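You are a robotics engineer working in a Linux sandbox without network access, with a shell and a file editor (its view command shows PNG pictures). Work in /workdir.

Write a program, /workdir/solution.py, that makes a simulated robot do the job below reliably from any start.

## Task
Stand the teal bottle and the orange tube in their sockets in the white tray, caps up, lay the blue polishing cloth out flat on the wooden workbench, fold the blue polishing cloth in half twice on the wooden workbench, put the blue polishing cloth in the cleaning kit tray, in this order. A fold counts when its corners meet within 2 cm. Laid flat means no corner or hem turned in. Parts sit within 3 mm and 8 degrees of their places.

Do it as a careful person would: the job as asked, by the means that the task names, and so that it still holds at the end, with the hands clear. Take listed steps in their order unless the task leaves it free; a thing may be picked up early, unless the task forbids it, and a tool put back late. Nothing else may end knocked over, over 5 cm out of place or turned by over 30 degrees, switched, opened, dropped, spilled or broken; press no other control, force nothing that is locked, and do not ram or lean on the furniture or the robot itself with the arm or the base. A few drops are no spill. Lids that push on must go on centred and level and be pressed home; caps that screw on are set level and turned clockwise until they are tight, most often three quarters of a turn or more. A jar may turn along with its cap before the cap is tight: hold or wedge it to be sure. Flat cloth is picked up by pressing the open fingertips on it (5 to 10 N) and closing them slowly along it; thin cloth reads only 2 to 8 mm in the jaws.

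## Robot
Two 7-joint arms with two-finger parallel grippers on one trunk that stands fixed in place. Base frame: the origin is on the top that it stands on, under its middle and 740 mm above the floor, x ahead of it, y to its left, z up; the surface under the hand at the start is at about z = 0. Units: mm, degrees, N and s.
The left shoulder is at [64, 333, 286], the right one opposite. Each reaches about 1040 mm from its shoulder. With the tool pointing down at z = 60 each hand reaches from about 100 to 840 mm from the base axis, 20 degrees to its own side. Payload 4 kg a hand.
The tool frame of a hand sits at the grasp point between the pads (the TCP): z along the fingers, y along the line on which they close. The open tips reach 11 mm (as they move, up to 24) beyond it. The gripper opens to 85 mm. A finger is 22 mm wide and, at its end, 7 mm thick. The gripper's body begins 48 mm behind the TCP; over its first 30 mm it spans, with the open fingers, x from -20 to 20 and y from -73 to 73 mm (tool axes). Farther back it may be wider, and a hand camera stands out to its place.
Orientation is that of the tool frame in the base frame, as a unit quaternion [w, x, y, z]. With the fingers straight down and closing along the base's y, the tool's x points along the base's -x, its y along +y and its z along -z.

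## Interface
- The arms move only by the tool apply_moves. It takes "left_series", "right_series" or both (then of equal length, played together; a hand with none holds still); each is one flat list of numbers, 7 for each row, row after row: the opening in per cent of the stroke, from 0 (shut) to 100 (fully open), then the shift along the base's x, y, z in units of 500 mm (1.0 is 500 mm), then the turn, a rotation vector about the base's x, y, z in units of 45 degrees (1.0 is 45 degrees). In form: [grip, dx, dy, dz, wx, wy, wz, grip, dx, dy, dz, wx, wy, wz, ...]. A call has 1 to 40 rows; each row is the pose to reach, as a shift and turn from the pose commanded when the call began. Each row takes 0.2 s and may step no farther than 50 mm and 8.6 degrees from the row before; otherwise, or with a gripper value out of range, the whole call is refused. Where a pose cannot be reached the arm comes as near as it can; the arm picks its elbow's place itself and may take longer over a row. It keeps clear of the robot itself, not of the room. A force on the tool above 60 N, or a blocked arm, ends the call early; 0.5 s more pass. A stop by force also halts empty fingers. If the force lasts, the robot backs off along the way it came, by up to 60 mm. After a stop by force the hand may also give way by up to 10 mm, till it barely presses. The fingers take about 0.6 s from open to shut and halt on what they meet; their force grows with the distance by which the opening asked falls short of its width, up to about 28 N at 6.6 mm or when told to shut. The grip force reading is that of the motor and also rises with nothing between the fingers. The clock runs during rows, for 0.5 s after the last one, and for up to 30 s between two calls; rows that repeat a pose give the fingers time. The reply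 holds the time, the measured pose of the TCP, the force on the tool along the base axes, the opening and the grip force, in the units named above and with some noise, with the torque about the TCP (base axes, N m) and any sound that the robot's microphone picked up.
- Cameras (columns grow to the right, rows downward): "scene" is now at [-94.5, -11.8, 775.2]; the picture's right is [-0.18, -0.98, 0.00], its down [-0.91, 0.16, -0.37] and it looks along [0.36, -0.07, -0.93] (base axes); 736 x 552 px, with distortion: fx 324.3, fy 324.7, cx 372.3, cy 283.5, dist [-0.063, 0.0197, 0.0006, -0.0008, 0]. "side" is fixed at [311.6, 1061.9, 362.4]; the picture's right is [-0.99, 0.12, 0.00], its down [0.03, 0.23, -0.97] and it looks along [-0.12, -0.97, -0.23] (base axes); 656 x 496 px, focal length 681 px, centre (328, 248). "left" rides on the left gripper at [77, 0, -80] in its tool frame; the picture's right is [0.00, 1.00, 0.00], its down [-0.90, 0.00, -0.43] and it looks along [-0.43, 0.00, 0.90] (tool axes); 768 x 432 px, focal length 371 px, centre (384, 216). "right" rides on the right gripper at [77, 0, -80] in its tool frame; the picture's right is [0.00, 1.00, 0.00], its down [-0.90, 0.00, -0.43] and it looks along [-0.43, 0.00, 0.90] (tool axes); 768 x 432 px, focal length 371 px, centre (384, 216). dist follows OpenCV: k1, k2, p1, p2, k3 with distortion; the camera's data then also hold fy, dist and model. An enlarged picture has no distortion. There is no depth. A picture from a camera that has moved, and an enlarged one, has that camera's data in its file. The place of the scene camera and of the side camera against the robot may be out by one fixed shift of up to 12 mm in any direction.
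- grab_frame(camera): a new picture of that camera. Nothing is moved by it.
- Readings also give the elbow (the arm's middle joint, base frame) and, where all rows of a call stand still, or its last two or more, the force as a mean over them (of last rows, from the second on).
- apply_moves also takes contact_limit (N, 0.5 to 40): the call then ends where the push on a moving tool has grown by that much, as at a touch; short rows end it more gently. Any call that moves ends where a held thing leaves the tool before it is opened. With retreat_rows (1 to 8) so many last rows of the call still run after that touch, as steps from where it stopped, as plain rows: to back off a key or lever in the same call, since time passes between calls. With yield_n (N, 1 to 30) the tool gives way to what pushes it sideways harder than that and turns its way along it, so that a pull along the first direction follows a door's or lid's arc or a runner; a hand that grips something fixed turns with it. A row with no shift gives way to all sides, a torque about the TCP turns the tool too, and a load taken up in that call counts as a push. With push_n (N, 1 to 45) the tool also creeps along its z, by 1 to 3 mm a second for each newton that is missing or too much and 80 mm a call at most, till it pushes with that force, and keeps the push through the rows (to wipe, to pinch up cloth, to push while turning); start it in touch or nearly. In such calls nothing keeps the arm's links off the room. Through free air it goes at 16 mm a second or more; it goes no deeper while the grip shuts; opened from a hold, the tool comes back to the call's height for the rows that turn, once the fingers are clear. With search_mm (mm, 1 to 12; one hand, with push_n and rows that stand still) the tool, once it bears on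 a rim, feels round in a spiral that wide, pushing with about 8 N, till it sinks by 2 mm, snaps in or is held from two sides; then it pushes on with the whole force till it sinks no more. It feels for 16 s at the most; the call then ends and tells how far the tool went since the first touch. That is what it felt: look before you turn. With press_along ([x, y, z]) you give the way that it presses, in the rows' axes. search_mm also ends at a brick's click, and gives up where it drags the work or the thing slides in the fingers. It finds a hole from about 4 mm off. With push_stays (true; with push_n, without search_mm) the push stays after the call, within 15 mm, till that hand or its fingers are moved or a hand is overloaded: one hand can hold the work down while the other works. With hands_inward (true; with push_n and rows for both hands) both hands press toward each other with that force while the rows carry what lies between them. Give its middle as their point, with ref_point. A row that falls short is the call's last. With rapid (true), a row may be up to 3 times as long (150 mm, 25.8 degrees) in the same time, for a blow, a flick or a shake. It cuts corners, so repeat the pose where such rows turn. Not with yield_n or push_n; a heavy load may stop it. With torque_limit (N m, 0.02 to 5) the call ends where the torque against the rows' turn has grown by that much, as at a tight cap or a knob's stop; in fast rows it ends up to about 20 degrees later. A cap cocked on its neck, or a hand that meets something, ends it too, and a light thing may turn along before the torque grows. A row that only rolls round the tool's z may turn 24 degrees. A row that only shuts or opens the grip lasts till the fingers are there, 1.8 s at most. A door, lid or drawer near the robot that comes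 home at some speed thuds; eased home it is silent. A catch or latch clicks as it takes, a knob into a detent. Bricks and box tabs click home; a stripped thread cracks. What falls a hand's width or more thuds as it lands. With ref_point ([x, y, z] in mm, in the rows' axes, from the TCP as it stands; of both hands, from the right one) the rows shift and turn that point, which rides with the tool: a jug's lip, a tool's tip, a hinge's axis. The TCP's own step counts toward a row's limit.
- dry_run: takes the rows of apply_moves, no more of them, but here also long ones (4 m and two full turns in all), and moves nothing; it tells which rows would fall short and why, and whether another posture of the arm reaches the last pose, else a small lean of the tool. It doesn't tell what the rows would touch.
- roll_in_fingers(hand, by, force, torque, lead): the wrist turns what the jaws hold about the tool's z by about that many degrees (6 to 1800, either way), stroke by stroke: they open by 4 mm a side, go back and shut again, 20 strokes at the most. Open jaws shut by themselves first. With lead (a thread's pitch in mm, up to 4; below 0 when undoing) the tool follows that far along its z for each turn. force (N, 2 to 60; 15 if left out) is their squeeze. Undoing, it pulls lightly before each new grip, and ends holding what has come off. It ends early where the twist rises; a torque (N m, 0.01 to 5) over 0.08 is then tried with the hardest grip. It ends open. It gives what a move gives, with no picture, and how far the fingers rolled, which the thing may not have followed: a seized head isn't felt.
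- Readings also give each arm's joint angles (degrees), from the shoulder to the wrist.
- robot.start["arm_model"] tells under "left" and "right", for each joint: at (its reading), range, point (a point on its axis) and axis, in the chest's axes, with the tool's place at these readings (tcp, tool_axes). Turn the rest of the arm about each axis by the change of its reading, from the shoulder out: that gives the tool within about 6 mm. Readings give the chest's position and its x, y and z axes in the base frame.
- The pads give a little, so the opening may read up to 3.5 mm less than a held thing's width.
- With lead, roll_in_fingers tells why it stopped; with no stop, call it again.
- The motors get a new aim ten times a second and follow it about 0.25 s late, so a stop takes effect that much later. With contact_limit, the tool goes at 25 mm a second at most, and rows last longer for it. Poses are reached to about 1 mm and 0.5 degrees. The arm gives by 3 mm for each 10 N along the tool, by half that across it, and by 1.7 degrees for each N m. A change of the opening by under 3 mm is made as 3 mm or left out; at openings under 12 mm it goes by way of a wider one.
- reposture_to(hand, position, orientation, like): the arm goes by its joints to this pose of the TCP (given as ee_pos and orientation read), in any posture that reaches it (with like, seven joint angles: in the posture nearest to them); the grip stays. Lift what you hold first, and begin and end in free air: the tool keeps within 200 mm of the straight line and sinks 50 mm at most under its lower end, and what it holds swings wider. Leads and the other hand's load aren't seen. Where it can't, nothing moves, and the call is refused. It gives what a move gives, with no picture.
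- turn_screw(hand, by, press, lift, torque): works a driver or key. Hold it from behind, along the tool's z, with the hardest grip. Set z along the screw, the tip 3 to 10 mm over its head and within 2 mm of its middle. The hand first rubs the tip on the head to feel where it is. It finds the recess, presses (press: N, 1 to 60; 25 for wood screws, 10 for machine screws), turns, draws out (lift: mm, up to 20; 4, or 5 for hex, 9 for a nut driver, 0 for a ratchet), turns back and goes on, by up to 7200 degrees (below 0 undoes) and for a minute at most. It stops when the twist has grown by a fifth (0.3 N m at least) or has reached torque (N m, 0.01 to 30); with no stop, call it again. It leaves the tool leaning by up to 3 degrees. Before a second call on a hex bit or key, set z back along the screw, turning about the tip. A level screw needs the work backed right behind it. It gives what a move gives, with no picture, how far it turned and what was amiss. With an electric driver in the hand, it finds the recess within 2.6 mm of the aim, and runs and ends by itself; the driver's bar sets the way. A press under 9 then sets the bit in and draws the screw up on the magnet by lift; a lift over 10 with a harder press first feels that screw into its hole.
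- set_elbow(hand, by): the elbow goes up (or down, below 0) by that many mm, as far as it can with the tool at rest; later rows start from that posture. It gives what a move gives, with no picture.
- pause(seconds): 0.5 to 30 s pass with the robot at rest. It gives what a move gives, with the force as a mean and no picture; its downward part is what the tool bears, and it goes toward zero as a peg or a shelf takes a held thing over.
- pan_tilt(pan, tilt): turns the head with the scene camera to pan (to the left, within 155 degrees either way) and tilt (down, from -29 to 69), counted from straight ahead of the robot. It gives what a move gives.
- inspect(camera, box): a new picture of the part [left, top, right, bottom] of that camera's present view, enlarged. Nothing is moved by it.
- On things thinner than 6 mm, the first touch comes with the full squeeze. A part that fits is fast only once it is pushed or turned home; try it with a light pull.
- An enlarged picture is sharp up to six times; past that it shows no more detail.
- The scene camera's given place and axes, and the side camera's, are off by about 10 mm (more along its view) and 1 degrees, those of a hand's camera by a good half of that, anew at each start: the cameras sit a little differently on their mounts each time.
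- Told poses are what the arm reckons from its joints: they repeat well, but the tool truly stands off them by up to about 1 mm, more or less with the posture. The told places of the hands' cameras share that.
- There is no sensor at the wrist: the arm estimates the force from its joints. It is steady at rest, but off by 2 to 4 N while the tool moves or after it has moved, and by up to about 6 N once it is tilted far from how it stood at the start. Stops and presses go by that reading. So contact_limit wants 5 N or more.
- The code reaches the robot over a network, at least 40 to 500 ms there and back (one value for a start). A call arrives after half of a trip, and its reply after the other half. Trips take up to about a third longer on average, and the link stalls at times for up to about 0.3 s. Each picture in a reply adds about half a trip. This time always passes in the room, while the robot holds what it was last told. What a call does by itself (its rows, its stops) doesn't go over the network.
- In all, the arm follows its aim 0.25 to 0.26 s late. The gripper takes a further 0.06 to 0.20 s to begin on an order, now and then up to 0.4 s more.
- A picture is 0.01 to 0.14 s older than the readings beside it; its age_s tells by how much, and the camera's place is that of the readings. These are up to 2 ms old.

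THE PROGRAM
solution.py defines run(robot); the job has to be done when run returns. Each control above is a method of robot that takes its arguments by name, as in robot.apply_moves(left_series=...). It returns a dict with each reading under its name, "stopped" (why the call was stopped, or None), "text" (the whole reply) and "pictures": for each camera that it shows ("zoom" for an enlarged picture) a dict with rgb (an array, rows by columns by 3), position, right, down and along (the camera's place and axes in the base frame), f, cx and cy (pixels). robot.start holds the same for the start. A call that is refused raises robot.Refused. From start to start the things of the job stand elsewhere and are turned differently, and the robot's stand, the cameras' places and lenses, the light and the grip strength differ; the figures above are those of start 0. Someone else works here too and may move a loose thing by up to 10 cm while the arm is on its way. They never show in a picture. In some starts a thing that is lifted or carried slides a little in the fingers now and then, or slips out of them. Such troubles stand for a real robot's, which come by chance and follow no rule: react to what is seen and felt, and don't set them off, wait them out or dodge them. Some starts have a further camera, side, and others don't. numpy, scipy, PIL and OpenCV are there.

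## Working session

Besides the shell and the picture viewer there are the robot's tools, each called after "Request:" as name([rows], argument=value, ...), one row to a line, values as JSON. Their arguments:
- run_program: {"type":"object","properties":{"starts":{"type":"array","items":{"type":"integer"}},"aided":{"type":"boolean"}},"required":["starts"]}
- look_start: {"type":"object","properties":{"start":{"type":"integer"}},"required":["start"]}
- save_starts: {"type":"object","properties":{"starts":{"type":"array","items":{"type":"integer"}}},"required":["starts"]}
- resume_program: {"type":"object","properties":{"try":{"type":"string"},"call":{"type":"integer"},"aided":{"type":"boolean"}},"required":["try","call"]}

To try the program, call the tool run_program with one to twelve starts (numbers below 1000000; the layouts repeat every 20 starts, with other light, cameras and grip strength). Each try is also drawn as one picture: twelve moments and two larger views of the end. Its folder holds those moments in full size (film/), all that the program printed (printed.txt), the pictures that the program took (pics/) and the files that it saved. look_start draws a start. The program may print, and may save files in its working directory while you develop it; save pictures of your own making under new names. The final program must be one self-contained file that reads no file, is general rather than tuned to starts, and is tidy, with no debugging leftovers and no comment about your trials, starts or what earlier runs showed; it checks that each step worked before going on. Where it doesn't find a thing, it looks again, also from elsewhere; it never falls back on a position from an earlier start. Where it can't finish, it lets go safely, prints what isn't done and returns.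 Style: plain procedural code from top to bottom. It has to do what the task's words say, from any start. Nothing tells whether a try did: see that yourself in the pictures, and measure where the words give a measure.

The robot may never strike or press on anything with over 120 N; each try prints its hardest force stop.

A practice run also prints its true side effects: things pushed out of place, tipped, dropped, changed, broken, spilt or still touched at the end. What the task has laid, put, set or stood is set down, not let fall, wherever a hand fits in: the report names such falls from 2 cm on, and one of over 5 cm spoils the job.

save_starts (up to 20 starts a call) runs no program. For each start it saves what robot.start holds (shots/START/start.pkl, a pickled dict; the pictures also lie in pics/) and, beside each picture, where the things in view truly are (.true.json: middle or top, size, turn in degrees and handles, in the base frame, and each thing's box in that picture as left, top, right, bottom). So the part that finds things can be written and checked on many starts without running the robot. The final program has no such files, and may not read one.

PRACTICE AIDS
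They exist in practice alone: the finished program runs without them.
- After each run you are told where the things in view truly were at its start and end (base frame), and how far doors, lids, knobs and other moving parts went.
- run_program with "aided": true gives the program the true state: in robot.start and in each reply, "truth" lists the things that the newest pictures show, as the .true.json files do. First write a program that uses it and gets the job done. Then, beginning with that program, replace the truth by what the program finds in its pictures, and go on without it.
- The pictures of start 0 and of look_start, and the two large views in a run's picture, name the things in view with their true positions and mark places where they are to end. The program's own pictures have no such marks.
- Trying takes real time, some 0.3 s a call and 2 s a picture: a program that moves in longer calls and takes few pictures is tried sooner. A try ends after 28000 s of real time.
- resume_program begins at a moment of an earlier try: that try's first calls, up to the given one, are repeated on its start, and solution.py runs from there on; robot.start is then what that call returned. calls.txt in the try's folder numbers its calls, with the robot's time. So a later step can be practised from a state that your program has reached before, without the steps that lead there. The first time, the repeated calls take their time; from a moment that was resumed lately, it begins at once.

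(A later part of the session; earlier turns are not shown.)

Request:
run_program(starts=[0,1,2,4,5,6,7,8,9,10,11,12], aided=true)

```text
start 0: the program ran to its end; ended at 157 s after 60 calls; force stops 0; side effects: none; picture: runs/033_start0/film.png
truly, at the start (base frame, mm): teal mist bottle middle [478.0, -210.0, 16.0], turned -84.0 degrees; orange swab tube middle [330.0, -205.0, 9.0], turned 0.0 degrees; blue polishing cloth middle [364.0, 90.0, 16.0], its own corners [[296.0, 162.0, 13.0], [351.0, 89.0, 1.0], [385.0, -76.0, 1.0], [431.0, 176.0, 1.0]], 36% lying open; wooden workbench top [339.0, -135.0, 0.0], turned 90.0 degrees; cleaning kit tray top [340.0, -353.0, 4.0], turned 90.0 degrees; cleaning kit tray middle [340.0, -385.0, 15.0], turned -90.0 degrees
truly, at the end (base frame, mm): teal mist bottle middle [479.0, -237.0, 16.0], turned -91.0 degrees; orange swab tube middle [330.0, -205.0, 9.0], turned 0.0 degrees; blue polishing cloth middle [334.0, -358.0, 10.0], its own corners [[407.0, -399.0, 33.0], [385.0, -403.0, 5.0], [392.0, -411.0, 5.0], [404.0, -401.0, 30.0]], 24% lying open; wooden workbench top [339.0, -135.0, 0.0], turned 90.0 degrees; cleaning kit tray top [340.0, -356.0, 4.0], turned 89.0 degrees; cleaning kit tray middle [340.0, -388.0, 15.0], turned -91.0 degrees; purple t-shirt middle [469.0, -717.0, 44.0], its own corners (two of the hem, then the upper outer ends) [[562.0, -709.0, 4.0], [458.0, -736.0, 2.0], [549.0, -589.0, 12.0], [537.0, -777.0, 1.0]], the middle of its top edge [358.0, -686.0, 4.0], 12% lying open
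V (0, ('a', 45, 15, 13), (54, 16))
seen shear 2.6
flat 291 187 1 279 -103 8 564 -111 1 569 157 1 sides 280 290 285 268 shear 1.5
[2.4, 2.7]
fold1 [] along 2 0 lat -15 -5 = 15 5 z 1 1 1 1
held 6.1 2.4 apart -93 moved 37 0 0 23 z 2 1 1 29
laid2 [] along -20 8 13 0 lat -1 -2 -1 3 = 36 z 15 1 1 30
free2 [] along -18 3 16 -1 lat 3 -4 -5 5 = 38 z 18 1 1 11
open F3 1  2 [] along -9 0 13 -3 lat 4 -4 -5 5 = 29 z 17 1 1 10
pressing F8 2 [] along -9 -1 13 -3 lat 6 -5 -6 5 = 25 z 3 0 1 2
pressed2 [] along -9 -1 13 -3 lat 5 -4 -6 5 = 28 z 14 1 1 10
held 3.7
pinch3 [] along -6 2 7 -3 lat 10 -4 -10 5 = 36 z 32 1 4 19
tray2 [] along -3 -2 7 -2 lat 10 -12 -6 7 = 36 z 33 5 5 30

start 1: the program ran to its end; ended at 82 s after 34 calls; force stops 0; side effects: kit cloth is still touched; pressed on lower wall shelf with the arm or base; picture: runs/033_start1/film.png
truly, at the start (base frame, mm): teal mist bottle middle [441.0, -202.0, 16.0], turned -94.0 degrees; orange swab tube middle [330.0, -205.0, 9.0], turned 0.0 degrees; blue polishing cloth middle [364.0, 90.0, 16.0], its own corners [[296.0, 162.0, 13.0], [351.0, 89.0, 1.0], [385.0, -77.0, 1.0], [431.0, 175.0, 1.0]], 36% lying open; wooden workbench top [339.0, -135.0, 0.0], turned 90.0 degrees; cleaning kit tray top [340.0, -354.0, 4.0], turned 90.0 degrees; cleaning kit tray middle [340.0, -385.0, 15.0], turned -90.0 degrees
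truly, at the end (base frame, mm): teal mist bottle middle [441.0, -202.0, 16.0], turned -94.0 degrees; orange swab tube middle [330.0, -205.0, 9.0], turned 0.0 degrees; blue polishing cloth middle [389.0, 30.0, 5.0], its own corners [[404.0, 178.0, 14.0], [463.0, -100.0, 1.0], [466.0, -102.0, 1.0], [439.0, 123.0, 24.0]], 43% lying open; wooden workbench top [339.0, -135.0, 0.0], turned 90.0 degrees; cleaning kit tray top [340.0, -354.0, 4.0], turned 90.0 degrees
V (0, ('a', 47, 36, 13), (54, 16))
seen shear 2.5
flat 295 188 1 284 -102 7 572 -113 1 572 160 1 sides 278 290 288 273 shear 1.8
[2.7, 2.4]
fold1 [] along -5 0 lat -12 -4 = 13 4 z 1 1 1 2
held 1.9 1.9 apart -71 moved 1 -7 -8 45 z 20 1 1 23
TROUBLE slip

start 2: the program ran to its end; ended at 130 s after 52 calls; force stops 0; side effects: none; picture: runs/033_start2/film.png
truly, at the start (base frame, mm): teal mist bottle middle [444.0, -187.0, 16.0], turned -95.0 degrees; orange swab tube middle [330.0, -205.0, 9.0], turned 0.0 degrees; blue polishing cloth middle [364.0, 90.0, 16.0], its own corners [[296.0, 162.0, 13.0], [351.0, 89.0, 1.0], [385.0, -76.0, 1.0], [431.0, 176.0, 1.0]], 36% lying open; wooden workbench top [339.0, -135.0, 0.0], turned 90.0 degrees; cleaning kit tray top [340.0, -353.0, 4.0], turned 90.0 degrees; cleaning kit tray middle [340.0, -385.0, 15.0], turned -90.0 degrees
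truly, at the end (base frame, mm): teal mist bottle middle [443.0, -190.0, 16.0], turned -95.0 degrees; orange swab tube middle [300.0, -217.0, 9.0], turned -174.0 degrees; blue polishing cloth middle [324.0, -235.0, 16.0], its own corners [[364.0, -156.0, 1.0], [389.0, -182.0, 1.0], [390.0, -408.0, 5.0], [386.0, -140.0, 5.0]], 37% lying open; wooden workbench top [339.0, -135.0, 0.0], turned 90.0 degrees; cleaning kit tray top [340.0, -353.0, 4.0], turned 90.0 degrees; cleaning kit tray middle [340.0, -385.0, 15.0], turned -90.0 degrees; purple t-shirt middle [469.0, -717.0, 44.0], its own corners (two of the hem, then the upper outer ends) [[562.0, -709.0, 4.0], [458.0, -736.0, 2.0], [549.0, -589.0, 12.0], [537.0, -777.0, 1.0]], the middle of its top edge [358.0, -686.0, 4.0], 12% lying open
V (0, ('b', 47, 36), (54, 16))
seen shear 2.8
flat 292 186 2 281 -104 7 569 -112 1 569 156 1 sides 279 290 288 268 shear 1.7
[2.4, 2.4]
fold1 [] along -3 2 lat -14 -7 = 15 7 z 1 1 1 2
held 6.0 4.8 apart -85 moved -2 35 41 -1 z 1 3 8 2
hang 21 -3 13 z 1 258 262 14
half 22 35 11 at 454 -96 z 1 87 91 12
shift 4 1
laid2 [] along 36 -18 -17 -1 lat -6 -8 0 14 = 57 z 1 17 21 12
fold2 [] along 26 -6 -7 -12 lat -6 -6 0 12 = 44 z 1 3 6 12
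held 8.4
pinch3 [] along 16 -4 -6 -6 lat -14 -3 1 17 = 39 z 1 5 15 4
tray2 [] along -65 -40 186 -82 lat -20 6 12 2 = 268 z 1 1 5 5

start 4: the program crashed; ended at 113 s after 39 calls; force stops 0; side effects: none; picture: runs/033_start4/film.png
truly, at the start (base frame, mm): teal mist bottle middle [468.0, -188.0, 16.0], turned -97.0 degrees; orange swab tube middle [330.0, -205.0, 9.0], turned 0.0 degrees; blue polishing cloth middle [364.0, 90.0, 16.0], its own corners [[296.0, 162.0, 13.0], [351.0, 89.0, 1.0], [385.0, -76.0, 1.0], [431.0, 176.0, 1.0]], 36% lying open; wooden workbench top [339.0, -135.0, 0.0], turned 90.0 degrees; cleaning kit tray top [340.0, -353.0, 4.0], turned 90.0 degrees; cleaning kit tray middle [340.0, -385.0, 15.0], turned -90.0 degrees
truly, at the end (base frame, mm): teal mist bottle middle [469.0, -224.0, 16.0], turned 82.0 degrees; orange swab tube middle [330.0, -205.0, 9.0], turned 0.0 degrees; blue polishing cloth middle [401.0, -56.0, 4.0], its own corners [[466.0, -100.0, 19.0], [465.0, -123.0, 1.0], [468.0, -128.0, 1.0], [461.0, -125.0, 11.0]], 24% lying open; wooden workbench top [339.0, -135.0, 0.0], turned 90.0 degrees; cleaning kit tray top [340.0, -353.0, 4.0], turned 90.0 degrees; cleaning kit tray middle [340.0, -385.0, 15.0], turned -90.0 degrees
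V (0, ('a', 45, 15, 13), (60, 24))
seen shear 2.4
flat 289 175 2 285 -114 6 570 -113 1 570 154 1 sides 282 289 285 267 shear 1.2
[2.9, 3.2]
fold1 [] along -4 3 lat -12 -4 = 13 5 z 1 1 1 2
held 2.5 6.1 apart -91 moved 39 0 0 26 z 1 1 1 27
laid2 [] along -21 9 13 -1 lat 3 0 3 -5 = 44 z 28 1 1 42
Traceback (most recent call last):
  File "solution.py", line 954, in run
    Q = (fold2a if v[1][0] == 'a' else fold2b)(Q, *v[1][1:])
  File "solution.py", line 885, in fold2a
    travel({h: [leg(h, pose(h)[0] + at(25 * way, 6)), leg(h, pose(h)[0] + at(45 * way, 30)), tip_leg(h, at(T[h] - 50 * way, 65), R[h], 0)] for h in P}, speed=110)
    ~~~~~~^^^^^^^^^^^^^^^^^^^^^^^^^^^^^^^^^^^^^^^^^^^^^^^^^^^^^^^^^^^^^^^^^^^^^^^^^^^^^^^^^^^^^^^^^^^^^^^^^^^^^^^^^^^^^^^^^^^^^^^^^^^^^^^^^^^^^^^^^^^^^^^^^^^^^^^^
  File "solution.py", line 245, in travel
    stopped = play({hand: rows[hand][:count] for hand in rows}, **options)
  File "solution.py", line 220, in play
    reply = call("apply_moves", **series, **options)
  File "solution.py", line 677, in call
    reply = _call(name, **arguments)
  File "solution.py", line 77, in call
    reply = getattr(state["robot"], name)(**arguments)
Refused: row 1 steps farther than a row can; nothing moved

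start 5: the program ran to its end; ended at 93 s after 33 calls; force stops 1, the hardest at 113 N; side effects: kit cloth is still touched; pressed on lower wall shelf with the arm or base; picture: runs/033_start5/film.png
truly, at the start (base frame, mm): teal mist bottle middle [422.0, -195.0, 16.0], turned -93.0 degrees; orange swab tube middle [330.0, -205.0, 9.0], turned 0.0 degrees; blue polishing cloth middle [364.0, 90.0, 16.0], its own corners [[296.0, 162.0, 13.0], [351.0, 89.0, 1.0], [385.0, -76.0, 1.0], [431.0, 176.0, 1.0]], 36% lying open; wooden workbench top [339.0, -135.0, 0.0], turned 90.0 degrees; cleaning kit tray top [340.0, -353.0, 4.0], turned 90.0 degrees; cleaning kit tray middle [340.0, -385.0, 15.0], turned -90.0 degrees
truly, at the end (base frame, mm): teal mist bottle middle [422.0, -195.0, 16.0], turned -93.0 degrees; orange swab tube middle [330.0, -205.0, 9.0], turned 0.0 degrees; blue polishing cloth middle [408.0, 29.0, 4.0], its own corners [[468.0, 129.0, 1.0], [468.0, -105.0, 1.0], [476.0, -100.0, 1.0], [460.0, 127.0, 21.0]], 40% lying open; wooden workbench top [339.0, -135.0, 0.0], turned 90.0 degrees; cleaning kit tray top [340.0, -353.0, 4.0], turned 90.0 degrees
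V (0, ('a', 47, 36, 13), (60, 24))
seen shear 2.6
flat 290 184 1 281 -106 6 566 -113 1 568 157 1 sides 279 290 285 270 shear 1.7
[2.8, 2.8]
fold1 [] along -5 -2 lat -12 -4 = 13 4 z 1 1 1 2
held 2.8 4.8 apart -65 moved 48 -5 -9 38 z 1 1 1 22
TROUBLE slip

start 6: the program ran to its end; ended at 94 s after 42 calls; force stops 0; side effects: none; picture: runs/033_start6/film.png
truly, at the start (base frame, mm): teal mist bottle middle [459.0, -197.0, 16.0], turned -87.0 degrees; orange swab tube middle [330.0, -205.0, 9.0], turned 0.0 degrees; blue polishing cloth middle [364.0, 90.0, 16.0], its own corners [[296.0, 162.0, 13.0], [351.0, 89.0, 1.0], [385.0, -76.0, 1.0], [431.0, 176.0, 1.0]], 36% lying open; wooden workbench top [339.0, -135.0, 0.0], turned 90.0 degrees; cleaning kit tray top [340.0, -353.0, 4.0], turned 90.0 degrees; cleaning kit tray middle [340.0, -385.0, 15.0], turned -90.0 degrees
truly, at the end (base frame, mm): teal mist bottle middle [459.0, -197.0, 16.0], turned -87.0 degrees; orange swab tube middle [330.0, -205.0, 9.0], turned 0.0 degrees; blue polishing cloth middle [406.0, -13.0, 8.0], its own corners [[474.0, -102.0, 3.0], [453.0, -47.0, 11.0], [463.0, -49.0, 14.0], [452.0, -36.0, 1.0]], 26% lying open; wooden workbench top [339.0, -135.0, 0.0], turned 90.0 degrees; cleaning kit tray top [340.0, -353.0, 4.0], turned 90.0 degrees; cleaning kit tray middle [340.0, -385.0, 15.0], turned -90.0 degrees
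V (0, ('b', 47, 36), (60, 24))
seen shear 2.5
flat 295 190 5 278 -99 7 562 -112 1 571 156 2 sides 278 290 284 268 shear 1.4
[2.3, 2.3]
fold1 [] along -1 1 lat -13 -6 = 13 6 z 1 1 1 2
held 3.3 4.3 apart -87 moved -2 46 51 -2 z 1 2 6 2
hang -8 25 24 z 4 257 260 28
half -21 62 0 at 462 -66 z 1 85 89 1
shift 1 -3
laid2 [] along 52 -20 -19 -14 lat 14 -6 0 -9 = 76 z 2 14 19 0
fold2 [] along 44 -12 -10 -22 lat 14 -8 2 -8 = 70 z 3 11 14 1

start 7: the program ran to its end; ended at 130 s after 61 calls; force stops 0; side effects: none; picture: runs/033_start7/film.png
truly, at the start (base frame, mm): teal mist bottle middle [467.0, -184.0, 16.0], turned -71.0 degrees; orange swab tube middle [330.0, -205.0, 9.0], turned 0.0 degrees; blue polishing cloth middle [364.0, 90.0, 16.0], its own corners [[296.0, 162.0, 13.0], [351.0, 89.0, 1.0], [385.0, -76.0, 1.0], [431.0, 176.0, 1.0]], 36% lying open; wooden workbench top [339.0, -135.0, 0.0], turned 90.0 degrees; cleaning kit tray top [340.0, -353.0, 4.0], turned 90.0 degrees; cleaning kit tray middle [340.0, -385.0, 15.0], turned -90.0 degrees
truly, at the end (base frame, mm): teal mist bottle middle [472.0, -237.0, 16.0], turned -91.0 degrees; orange swab tube middle [330.0, -205.0, 9.0], turned 0.0 degrees; blue polishing cloth middle [346.0, -354.0, 12.0], its own corners [[398.0, -423.0, 22.0], [392.0, -396.0, 5.0], [403.0, -411.0, 5.0], [397.0, -412.0, 12.0]], 23% lying open; wooden workbench top [339.0, -135.0, 0.0], turned 90.0 degrees; cleaning kit tray top [340.0, -356.0, 4.0], turned 89.0 degrees; cleaning kit tray middle [340.0, -388.0, 15.0], turned -91.0 degrees; purple t-shirt middle [469.0, -717.0, 44.0], its own corners (two of the hem, then the upper outer ends) [[562.0, -709.0, 4.0], [458.0, -736.0, 2.0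], [549.0, -589.0, 12.0], [537.0, -777.0, 1.0]], the middle of its top edge [358.0, -686.0, 4.0], 12% lying open
V (30, ('a', 45, 15, 13), (54, 16))
seen shear 2.2
flat 294 189 3 277 -103 6 562 -111 1 571 157 1 sides 279 293 285 268 shear 0.7
[2.3, 2.3]
fold1 [] along -4 -1 lat -11 -2 = 12 2 z 1 1 1 2
held 5.7 4.4 apart -87 moved 37 -2 -3 25 z 1 1 1 27
laid2 [] along -22 10 12 0 lat -2 4 5 -7 = 37 z 14 1 1 30
free2 [] along -16 3 9 4 lat -4 4 6 -6 = 33 z 21 1 1 12
open F-2 2  2 [] along 3 -5 2 0 lat -6 4 5 -3 = 21 z 18 1 1 6
pressing F5 2 [] along 3 -5 3 -1 lat -4 3 5 -4 = 17 z 13 0 1 1
pressed2 [] along 3 -5 2 0 lat -5 3 5 -3 = 19 z 16 1 1 4
held 3.1
pinch3 [] along 7 -5 -2 1 lat -5 3 2 0 = 25 z 21 1 2 15
tray2 [] along 12 -14 0 2 lat 1 -6 6 0 = 32 z 22 5 5 12

start 8: the program ran to its end; ended at 103 s after 51 calls; force stops 0; side effects: none; picture: runs/033_start8/film.png
truly, at the start (base frame, mm): teal mist bottle middle [463.0, -199.0, 16.0], turned -87.0 degrees; orange swab tube middle [330.0, -205.0, 9.0], turned 0.0 degrees; blue polishing cloth middle [364.0, 90.0, 16.0], its own corners [[296.0, 162.0, 13.0], [351.0, 89.0, 1.0], [385.0, -76.0, 1.0], [431.0, 176.0, 1.0]], 36% lying open; wooden workbench top [339.0, -135.0, 0.0], turned 90.0 degrees; cleaning kit tray top [340.0, -353.0, 4.0], turned 90.0 degrees; cleaning kit tray middle [340.0, -385.0, 15.0], turned -90.0 degrees
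truly, at the end (base frame, mm): teal mist bottle middle [466.0, -223.0, 16.0], turned -81.0 degrees; orange swab tube middle [330.0, -205.0, 9.0], turned 0.0 degrees; blue polishing cloth middle [404.0, -63.0, 3.0], its own corners [[438.0, -37.0, 3.0], [463.0, -133.0, 1.0], [464.0, -145.0, 1.0], [456.0, -146.0, 15.0]], 24% lying open; wooden workbench top [339.0, -135.0, 0.0], turned 90.0 degrees; cleaning kit tray top [340.0, -353.0, 4.0], turned 90.0 degrees; cleaning kit tray middle [340.0, -385.0, 15.0], turned -90.0 degrees
V (30, ('a', 47, 36, 13), (54, 16))
seen shear 1.9
flat 295 190 1 278 -102 6 567 -115 1 573 156 1 sides 280 293 289 271 shear 1.4
[2.4, 2.4]
fold1 [] along 2 2 lat -13 -7 = 13 7 z 1 1 1 1
held 0.0 10.5 apart -71 moved -4 -5 -5 -5 z 1 1 1 1
laid2 [] along -81 56 63 -38 lat -24 27 31 -33 = 155 z 17 1 1 18
free2 [] along -75 52 60 -37 lat -17 22 25 -30 = 143 z 16 1 1 12
open F-1 16  2 [] along -77 19 29 29 lat -20 9 11 1 = 110 z 3 1 1 21
pressing F6 2 [] along -77 17 29 31 lat -21 9 10 2 = 111 z 3 0 2 13
pressed2 [] along -77 17 29 31 lat -21 9 10 2 = 111 z 3 1 1 15

start 9: the program ran to its end; ended at 131 s after 53 calls; force stops 0; side effects: none; picture: runs/033_start9/film.png
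truly, at the start (base frame, mm): teal mist bottle middle [476.0, -201.0, 16.0], turned -79.0 degrees; orange swab tube middle [330.0, -205.0, 9.0], turned 0.0 degrees; blue polishing cloth middle [364.0, 90.0, 16.0], its own corners [[296.0, 162.0, 13.0], [351.0, 89.0, 1.0], [385.0, -76.0, 1.0], [431.0, 176.0, 1.0]], 36% lying open; wooden workbench top [339.0, -135.0, 0.0], turned 90.0 degrees; cleaning kit tray top [340.0, -353.0, 4.0], turned 90.0 degrees; cleaning kit tray middle [340.0, -385.0, 15.0], turned -90.0 degrees
truly, at the end (base frame, mm): teal mist bottle middle [476.0, -201.0, 16.0], turned -79.0 degrees; orange swab tube middle [330.0, -205.0, 9.0], turned 0.0 degrees; blue polishing cloth middle [328.0, -356.0, 12.0], its own corners [[375.0, -405.0, 5.0], [385.0, -406.0, 8.0], [400.0, -406.0, 16.0], [400.0, -397.0, 16.0]], 24% lying open; wooden workbench top [339.0, -135.0, 0.0], turned 90.0 degrees; cleaning kit tray top [340.0, -353.0, 4.0], turned 90.0 degrees; cleaning kit tray middle [340.0, -385.0, 15.0], turned -90.0 degrees; purple t-shirt middle [469.0, -717.0, 44.0], its own corners (two of the hem, then the upper outer ends) [[562.0, -709.0, 4.0], [458.0, -736.0, 2.0], [549.0, -589.0, 12.0], [537.0, -777.0, 1.0]], the middle of its top edge [358.0, -686.0, 4.0], 12% lying open
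V (30, ('b', 47, 36), (54, 16))
seen shear 2.6
flat 292 180 1 284 -111 5 570 -113 1 572 154 1 sides 281 291 286 267 shear 1.3
[3.5, 2.6]
fold1 [] along -5 2 lat -13 -2 = 14 3 z 1 1 1 2
held 3.2 8.0 apart -88 moved -2 35 36 -4 z 1 5 10 2
hang 7 -8 16 z 1 260 264 17
half 8 25 9 at 476 -92 z 2 90 94 11
shift 5 -3
laid2 [] along 33 -19 -19 6 lat 0 -5 -3 8 = 57 z 1 20 24 8
fold2 [] along 18 -6 -4 -8 lat 0 -5 -2 7 = 29 z 2 3 5 9
held 3.8
pinch3 [] along 9 2 -1 -9 lat -9 -3 3 10 = 28 z 1 1 16 11
tray2 [] along 1 2 3 -6 lat -15 -5 10 10 = 28 z 5 8 16 16

start 10: the program ran to its end; ended at 142 s after 61 calls; force stops 0; side effects: none; picture: runs/033_start10/film.png
truly, at the start (base frame, mm): teal mist bottle middle [461.0, -196.0, 16.0], turned -100.0 degrees; orange swab tube middle [330.0, -205.0, 9.0], turned 0.0 degrees; blue polishing cloth middle [364.0, 90.0, 16.0], its own corners [[296.0, 162.0, 13.0], [351.0, 89.0, 1.0], [385.0, -76.0, 1.0], [431.0, 176.0, 1.0]], 36% lying open; wooden workbench top [339.0, -135.0, 0.0], turned 90.0 degrees; cleaning kit tray top [340.0, -353.0, 4.0], turned 90.0 degrees; cleaning kit tray middle [340.0, -385.0, 15.0], turned -90.0 degrees
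truly, at the end (base frame, mm): teal mist bottle middle [461.0, -238.0, 16.0], turned -91.0 degrees; orange swab tube middle [330.0, -205.0, 9.0], turned 0.0 degrees; blue polishing cloth middle [339.0, -360.0, 11.0], its own corners [[405.0, -402.0, 36.0], [388.0, -405.0, 5.0], [403.0, -412.0, 5.0], [401.0, -412.0, 30.0]], 24% lying open; wooden workbench top [339.0, -135.0, 0.0], turned 90.0 degrees; cleaning kit tray top [340.0, -359.0, 4.0], turned 89.0 degrees; cleaning kit tray middle [340.0, -391.0, 15.0], turned -91.0 degrees; purple t-shirt middle [469.0, -717.0, 44.0], its own corners (two of the hem, then the upper outer ends) [[562.0, -709.0, 4.0], [458.0, -736.0, 2.0], [549.0, -589.0, 12.0], [537.0, -777.0, 1.0]], the middle of its top edge [358.0, -686.0, 4.0], 12% lying open
V (30, ('a', 45, 15, 13), (60, 24))
seen shear 2.2
flat 293 186 4 281 -106 6 567 -112 1 571 156 1 sides 280 292 286 268 shear 1.3
[2.4, 2.4]
fold1 [] along -3 -1 lat -13 -4 = 14 4 z 1 1 1 2
held 4.8 4.4 apart -88 moved 39 0 -2 26 z 1 1 1 28
laid2 [] along -22 9 12 0 lat 0 2 3 -5 = 37 z 16 1 1 30
free2 [] along -21 4 13 4 lat 0 1 2 -3 = 38 z 17 1 1 8
open F4 -1  2 [] along -2 -3 6 -2 lat 3 -1 1 -3 = 17 z 16 1 1 6
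pressing F8 2 [] along 0 -3 5 -2 lat 4 -1 1 -3 = 9 z 1 0 0 1
pressed2 [] along -2 -3 7 -2 lat 3 -1 1 -3 = 16 z 14 1 1 6
held 6.4
pinch3 [] along -7 0 2 6 lat 7 -2 -4 -2 = 43 z 42 1 1 36
tray2 [] along -5 -3 4 4 lat 6 -11 4 2 = 35 z 36 5 5 30

start 11: the program ran to its end; ended at 90 s after 34 calls; force stops 0; side effects: kit cloth is still touched; pressed on lower wall shelf with the arm or base; picture: runs/033_start11/film.png
truly, at the start (base frame, mm): teal mist bottle middle [469.0, -191.0, 16.0], turned -111.0 degrees; orange swab tube middle [330.0, -205.0, 9.0], turned 0.0 degrees; blue polishing cloth middle [364.0, 90.0, 16.0], its own corners [[296.0, 162.0, 13.0], [351.0, 89.0, 1.0], [385.0, -76.0, 1.0], [431.0, 176.0, 1.0]], 36% lying open; wooden workbench top [339.0, -135.0, 0.0], turned 90.0 degrees; cleaning kit tray top [340.0, -353.0, 4.0], turned 90.0 degrees; cleaning kit tray middle [340.0, -385.0, 15.0], turned -90.0 degrees
truly, at the end (base frame, mm): teal mist bottle middle [469.0, -191.0, 16.0], turned -111.0 degrees; orange swab tube middle [330.0, -205.0, 9.0], turned 0.0 degrees; blue polishing cloth middle [406.0, 31.0, 3.0], its own corners [[456.0, 181.0, 1.0], [465.0, -110.0, 1.0], [478.0, -102.0, 1.0], [469.0, 125.0, 7.0]], 45% lying open; wooden workbench top [339.0, -135.0, 0.0], turned 90.0 degrees; cleaning kit tray top [340.0, -353.0, 4.0], turned 90.0 degrees
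V (30, ('a', 47, 36, 13), (60, 24))
seen shear 2.2
flat 292 188 3 278 -104 6 562 -112 1 569 157 1 sides 279 292 284 269 shear 1.2
[2.8, 2.8]
fold1 [] along -4 -1 lat -12 -1 = 13 1 z 1 1 1 2
held 2.0 6.9 apart -65 moved 0 -5 -12 44 z 1 1 1 7
TROUBLE slip

start 12: the program ran to its end; ended at 110 s after 43 calls; force stops 0; side effects: none; picture: runs/033_start12/film.png
truly, at the start (base frame, mm): teal mist bottle middle [436.0, -203.0, 16.0], turned -101.0 degrees; orange swab tube middle [330.0, -205.0, 9.0], turned 0.0 degrees; blue polishing cloth middle [364.0, 90.0, 16.0], its own corners [[296.0, 162.0, 13.0], [351.0, 89.0, 1.0], [385.0, -76.0, 1.0], [431.0, 176.0, 1.0]], 36% lying open; wooden workbench top [339.0, -135.0, 0.0], turned 90.0 degrees; cleaning kit tray top [340.0, -353.0, 4.0], turned 90.0 degrees
truly, at the end (base frame, mm): teal mist bottle middle [436.0, -203.0, 16.0], turned -101.0 degrees; orange swab tube middle [330.0, -205.0, 9.0], turned 0.0 degrees; blue polishing cloth middle [411.0, 0.0, 8.0], its own corners [[457.0, -99.0, 1.0], [471.0, -47.0, 1.0], [478.0, -50.0, 3.0], [492.0, -19.0, 19.0]], 27% lying open; wooden workbench top [339.0, -135.0, 0.0], turned 90.0 degrees; cleaning kit tray top [340.0, -353.0, 4.0], turned 90.0 degrees; cleaning kit tray middle [340.0, -385.0, 15.0], turned -90.0 degrees
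V (30, ('b', 47, 36), (60, 24))
seen shear 2.4
flat 289 182 3 282 -110 6 566 -112 1 571 156 1 sides 283 292 284 268 shear 1.5
[2.4, 2.4]
fold1 [] along -5 5 lat -14 -2 = 15 5 z 1 1 1 2
held 2.9 3.5 apart -87 moved -1 43 44 -2 z 1 6 11 2
hang 38 33 40 z 1 260 264 41
half 36 79 18 at 474 -58 z 1 91 95 19
shift 0 -1
laid2 [] along 59 -19 -18 -22 lat -16 -6 2 20 = 90 z 1 19 23 19
fold2 [] along 45 -7 -4 -35 lat -18 -4 4 18 = 89 z 1 1 3 19
```

```bash
cd /workdir && ls && cat mk.sh && wc -l src/*.py t/h14.py t/b17.py
```

```text
kin.py
last.sh
mk.sh
mont.py
pics
runs
shots
solution.py
src
start0
t
v
#!/bin/bash
cd /workdir; cat src/[a-z]_*.py src/dbg.py "$1" > solution.py; python3 -c "import ast;ast.parse(open('solution.py').read())"
  306 src/a_base.py
  186 src/b_sight.py
   95 src/c_parts.py
   50 src/d_cloth.py
   46 src/dbg.py
  139 t/h14.py
  135 t/b17.py
  957 total
```

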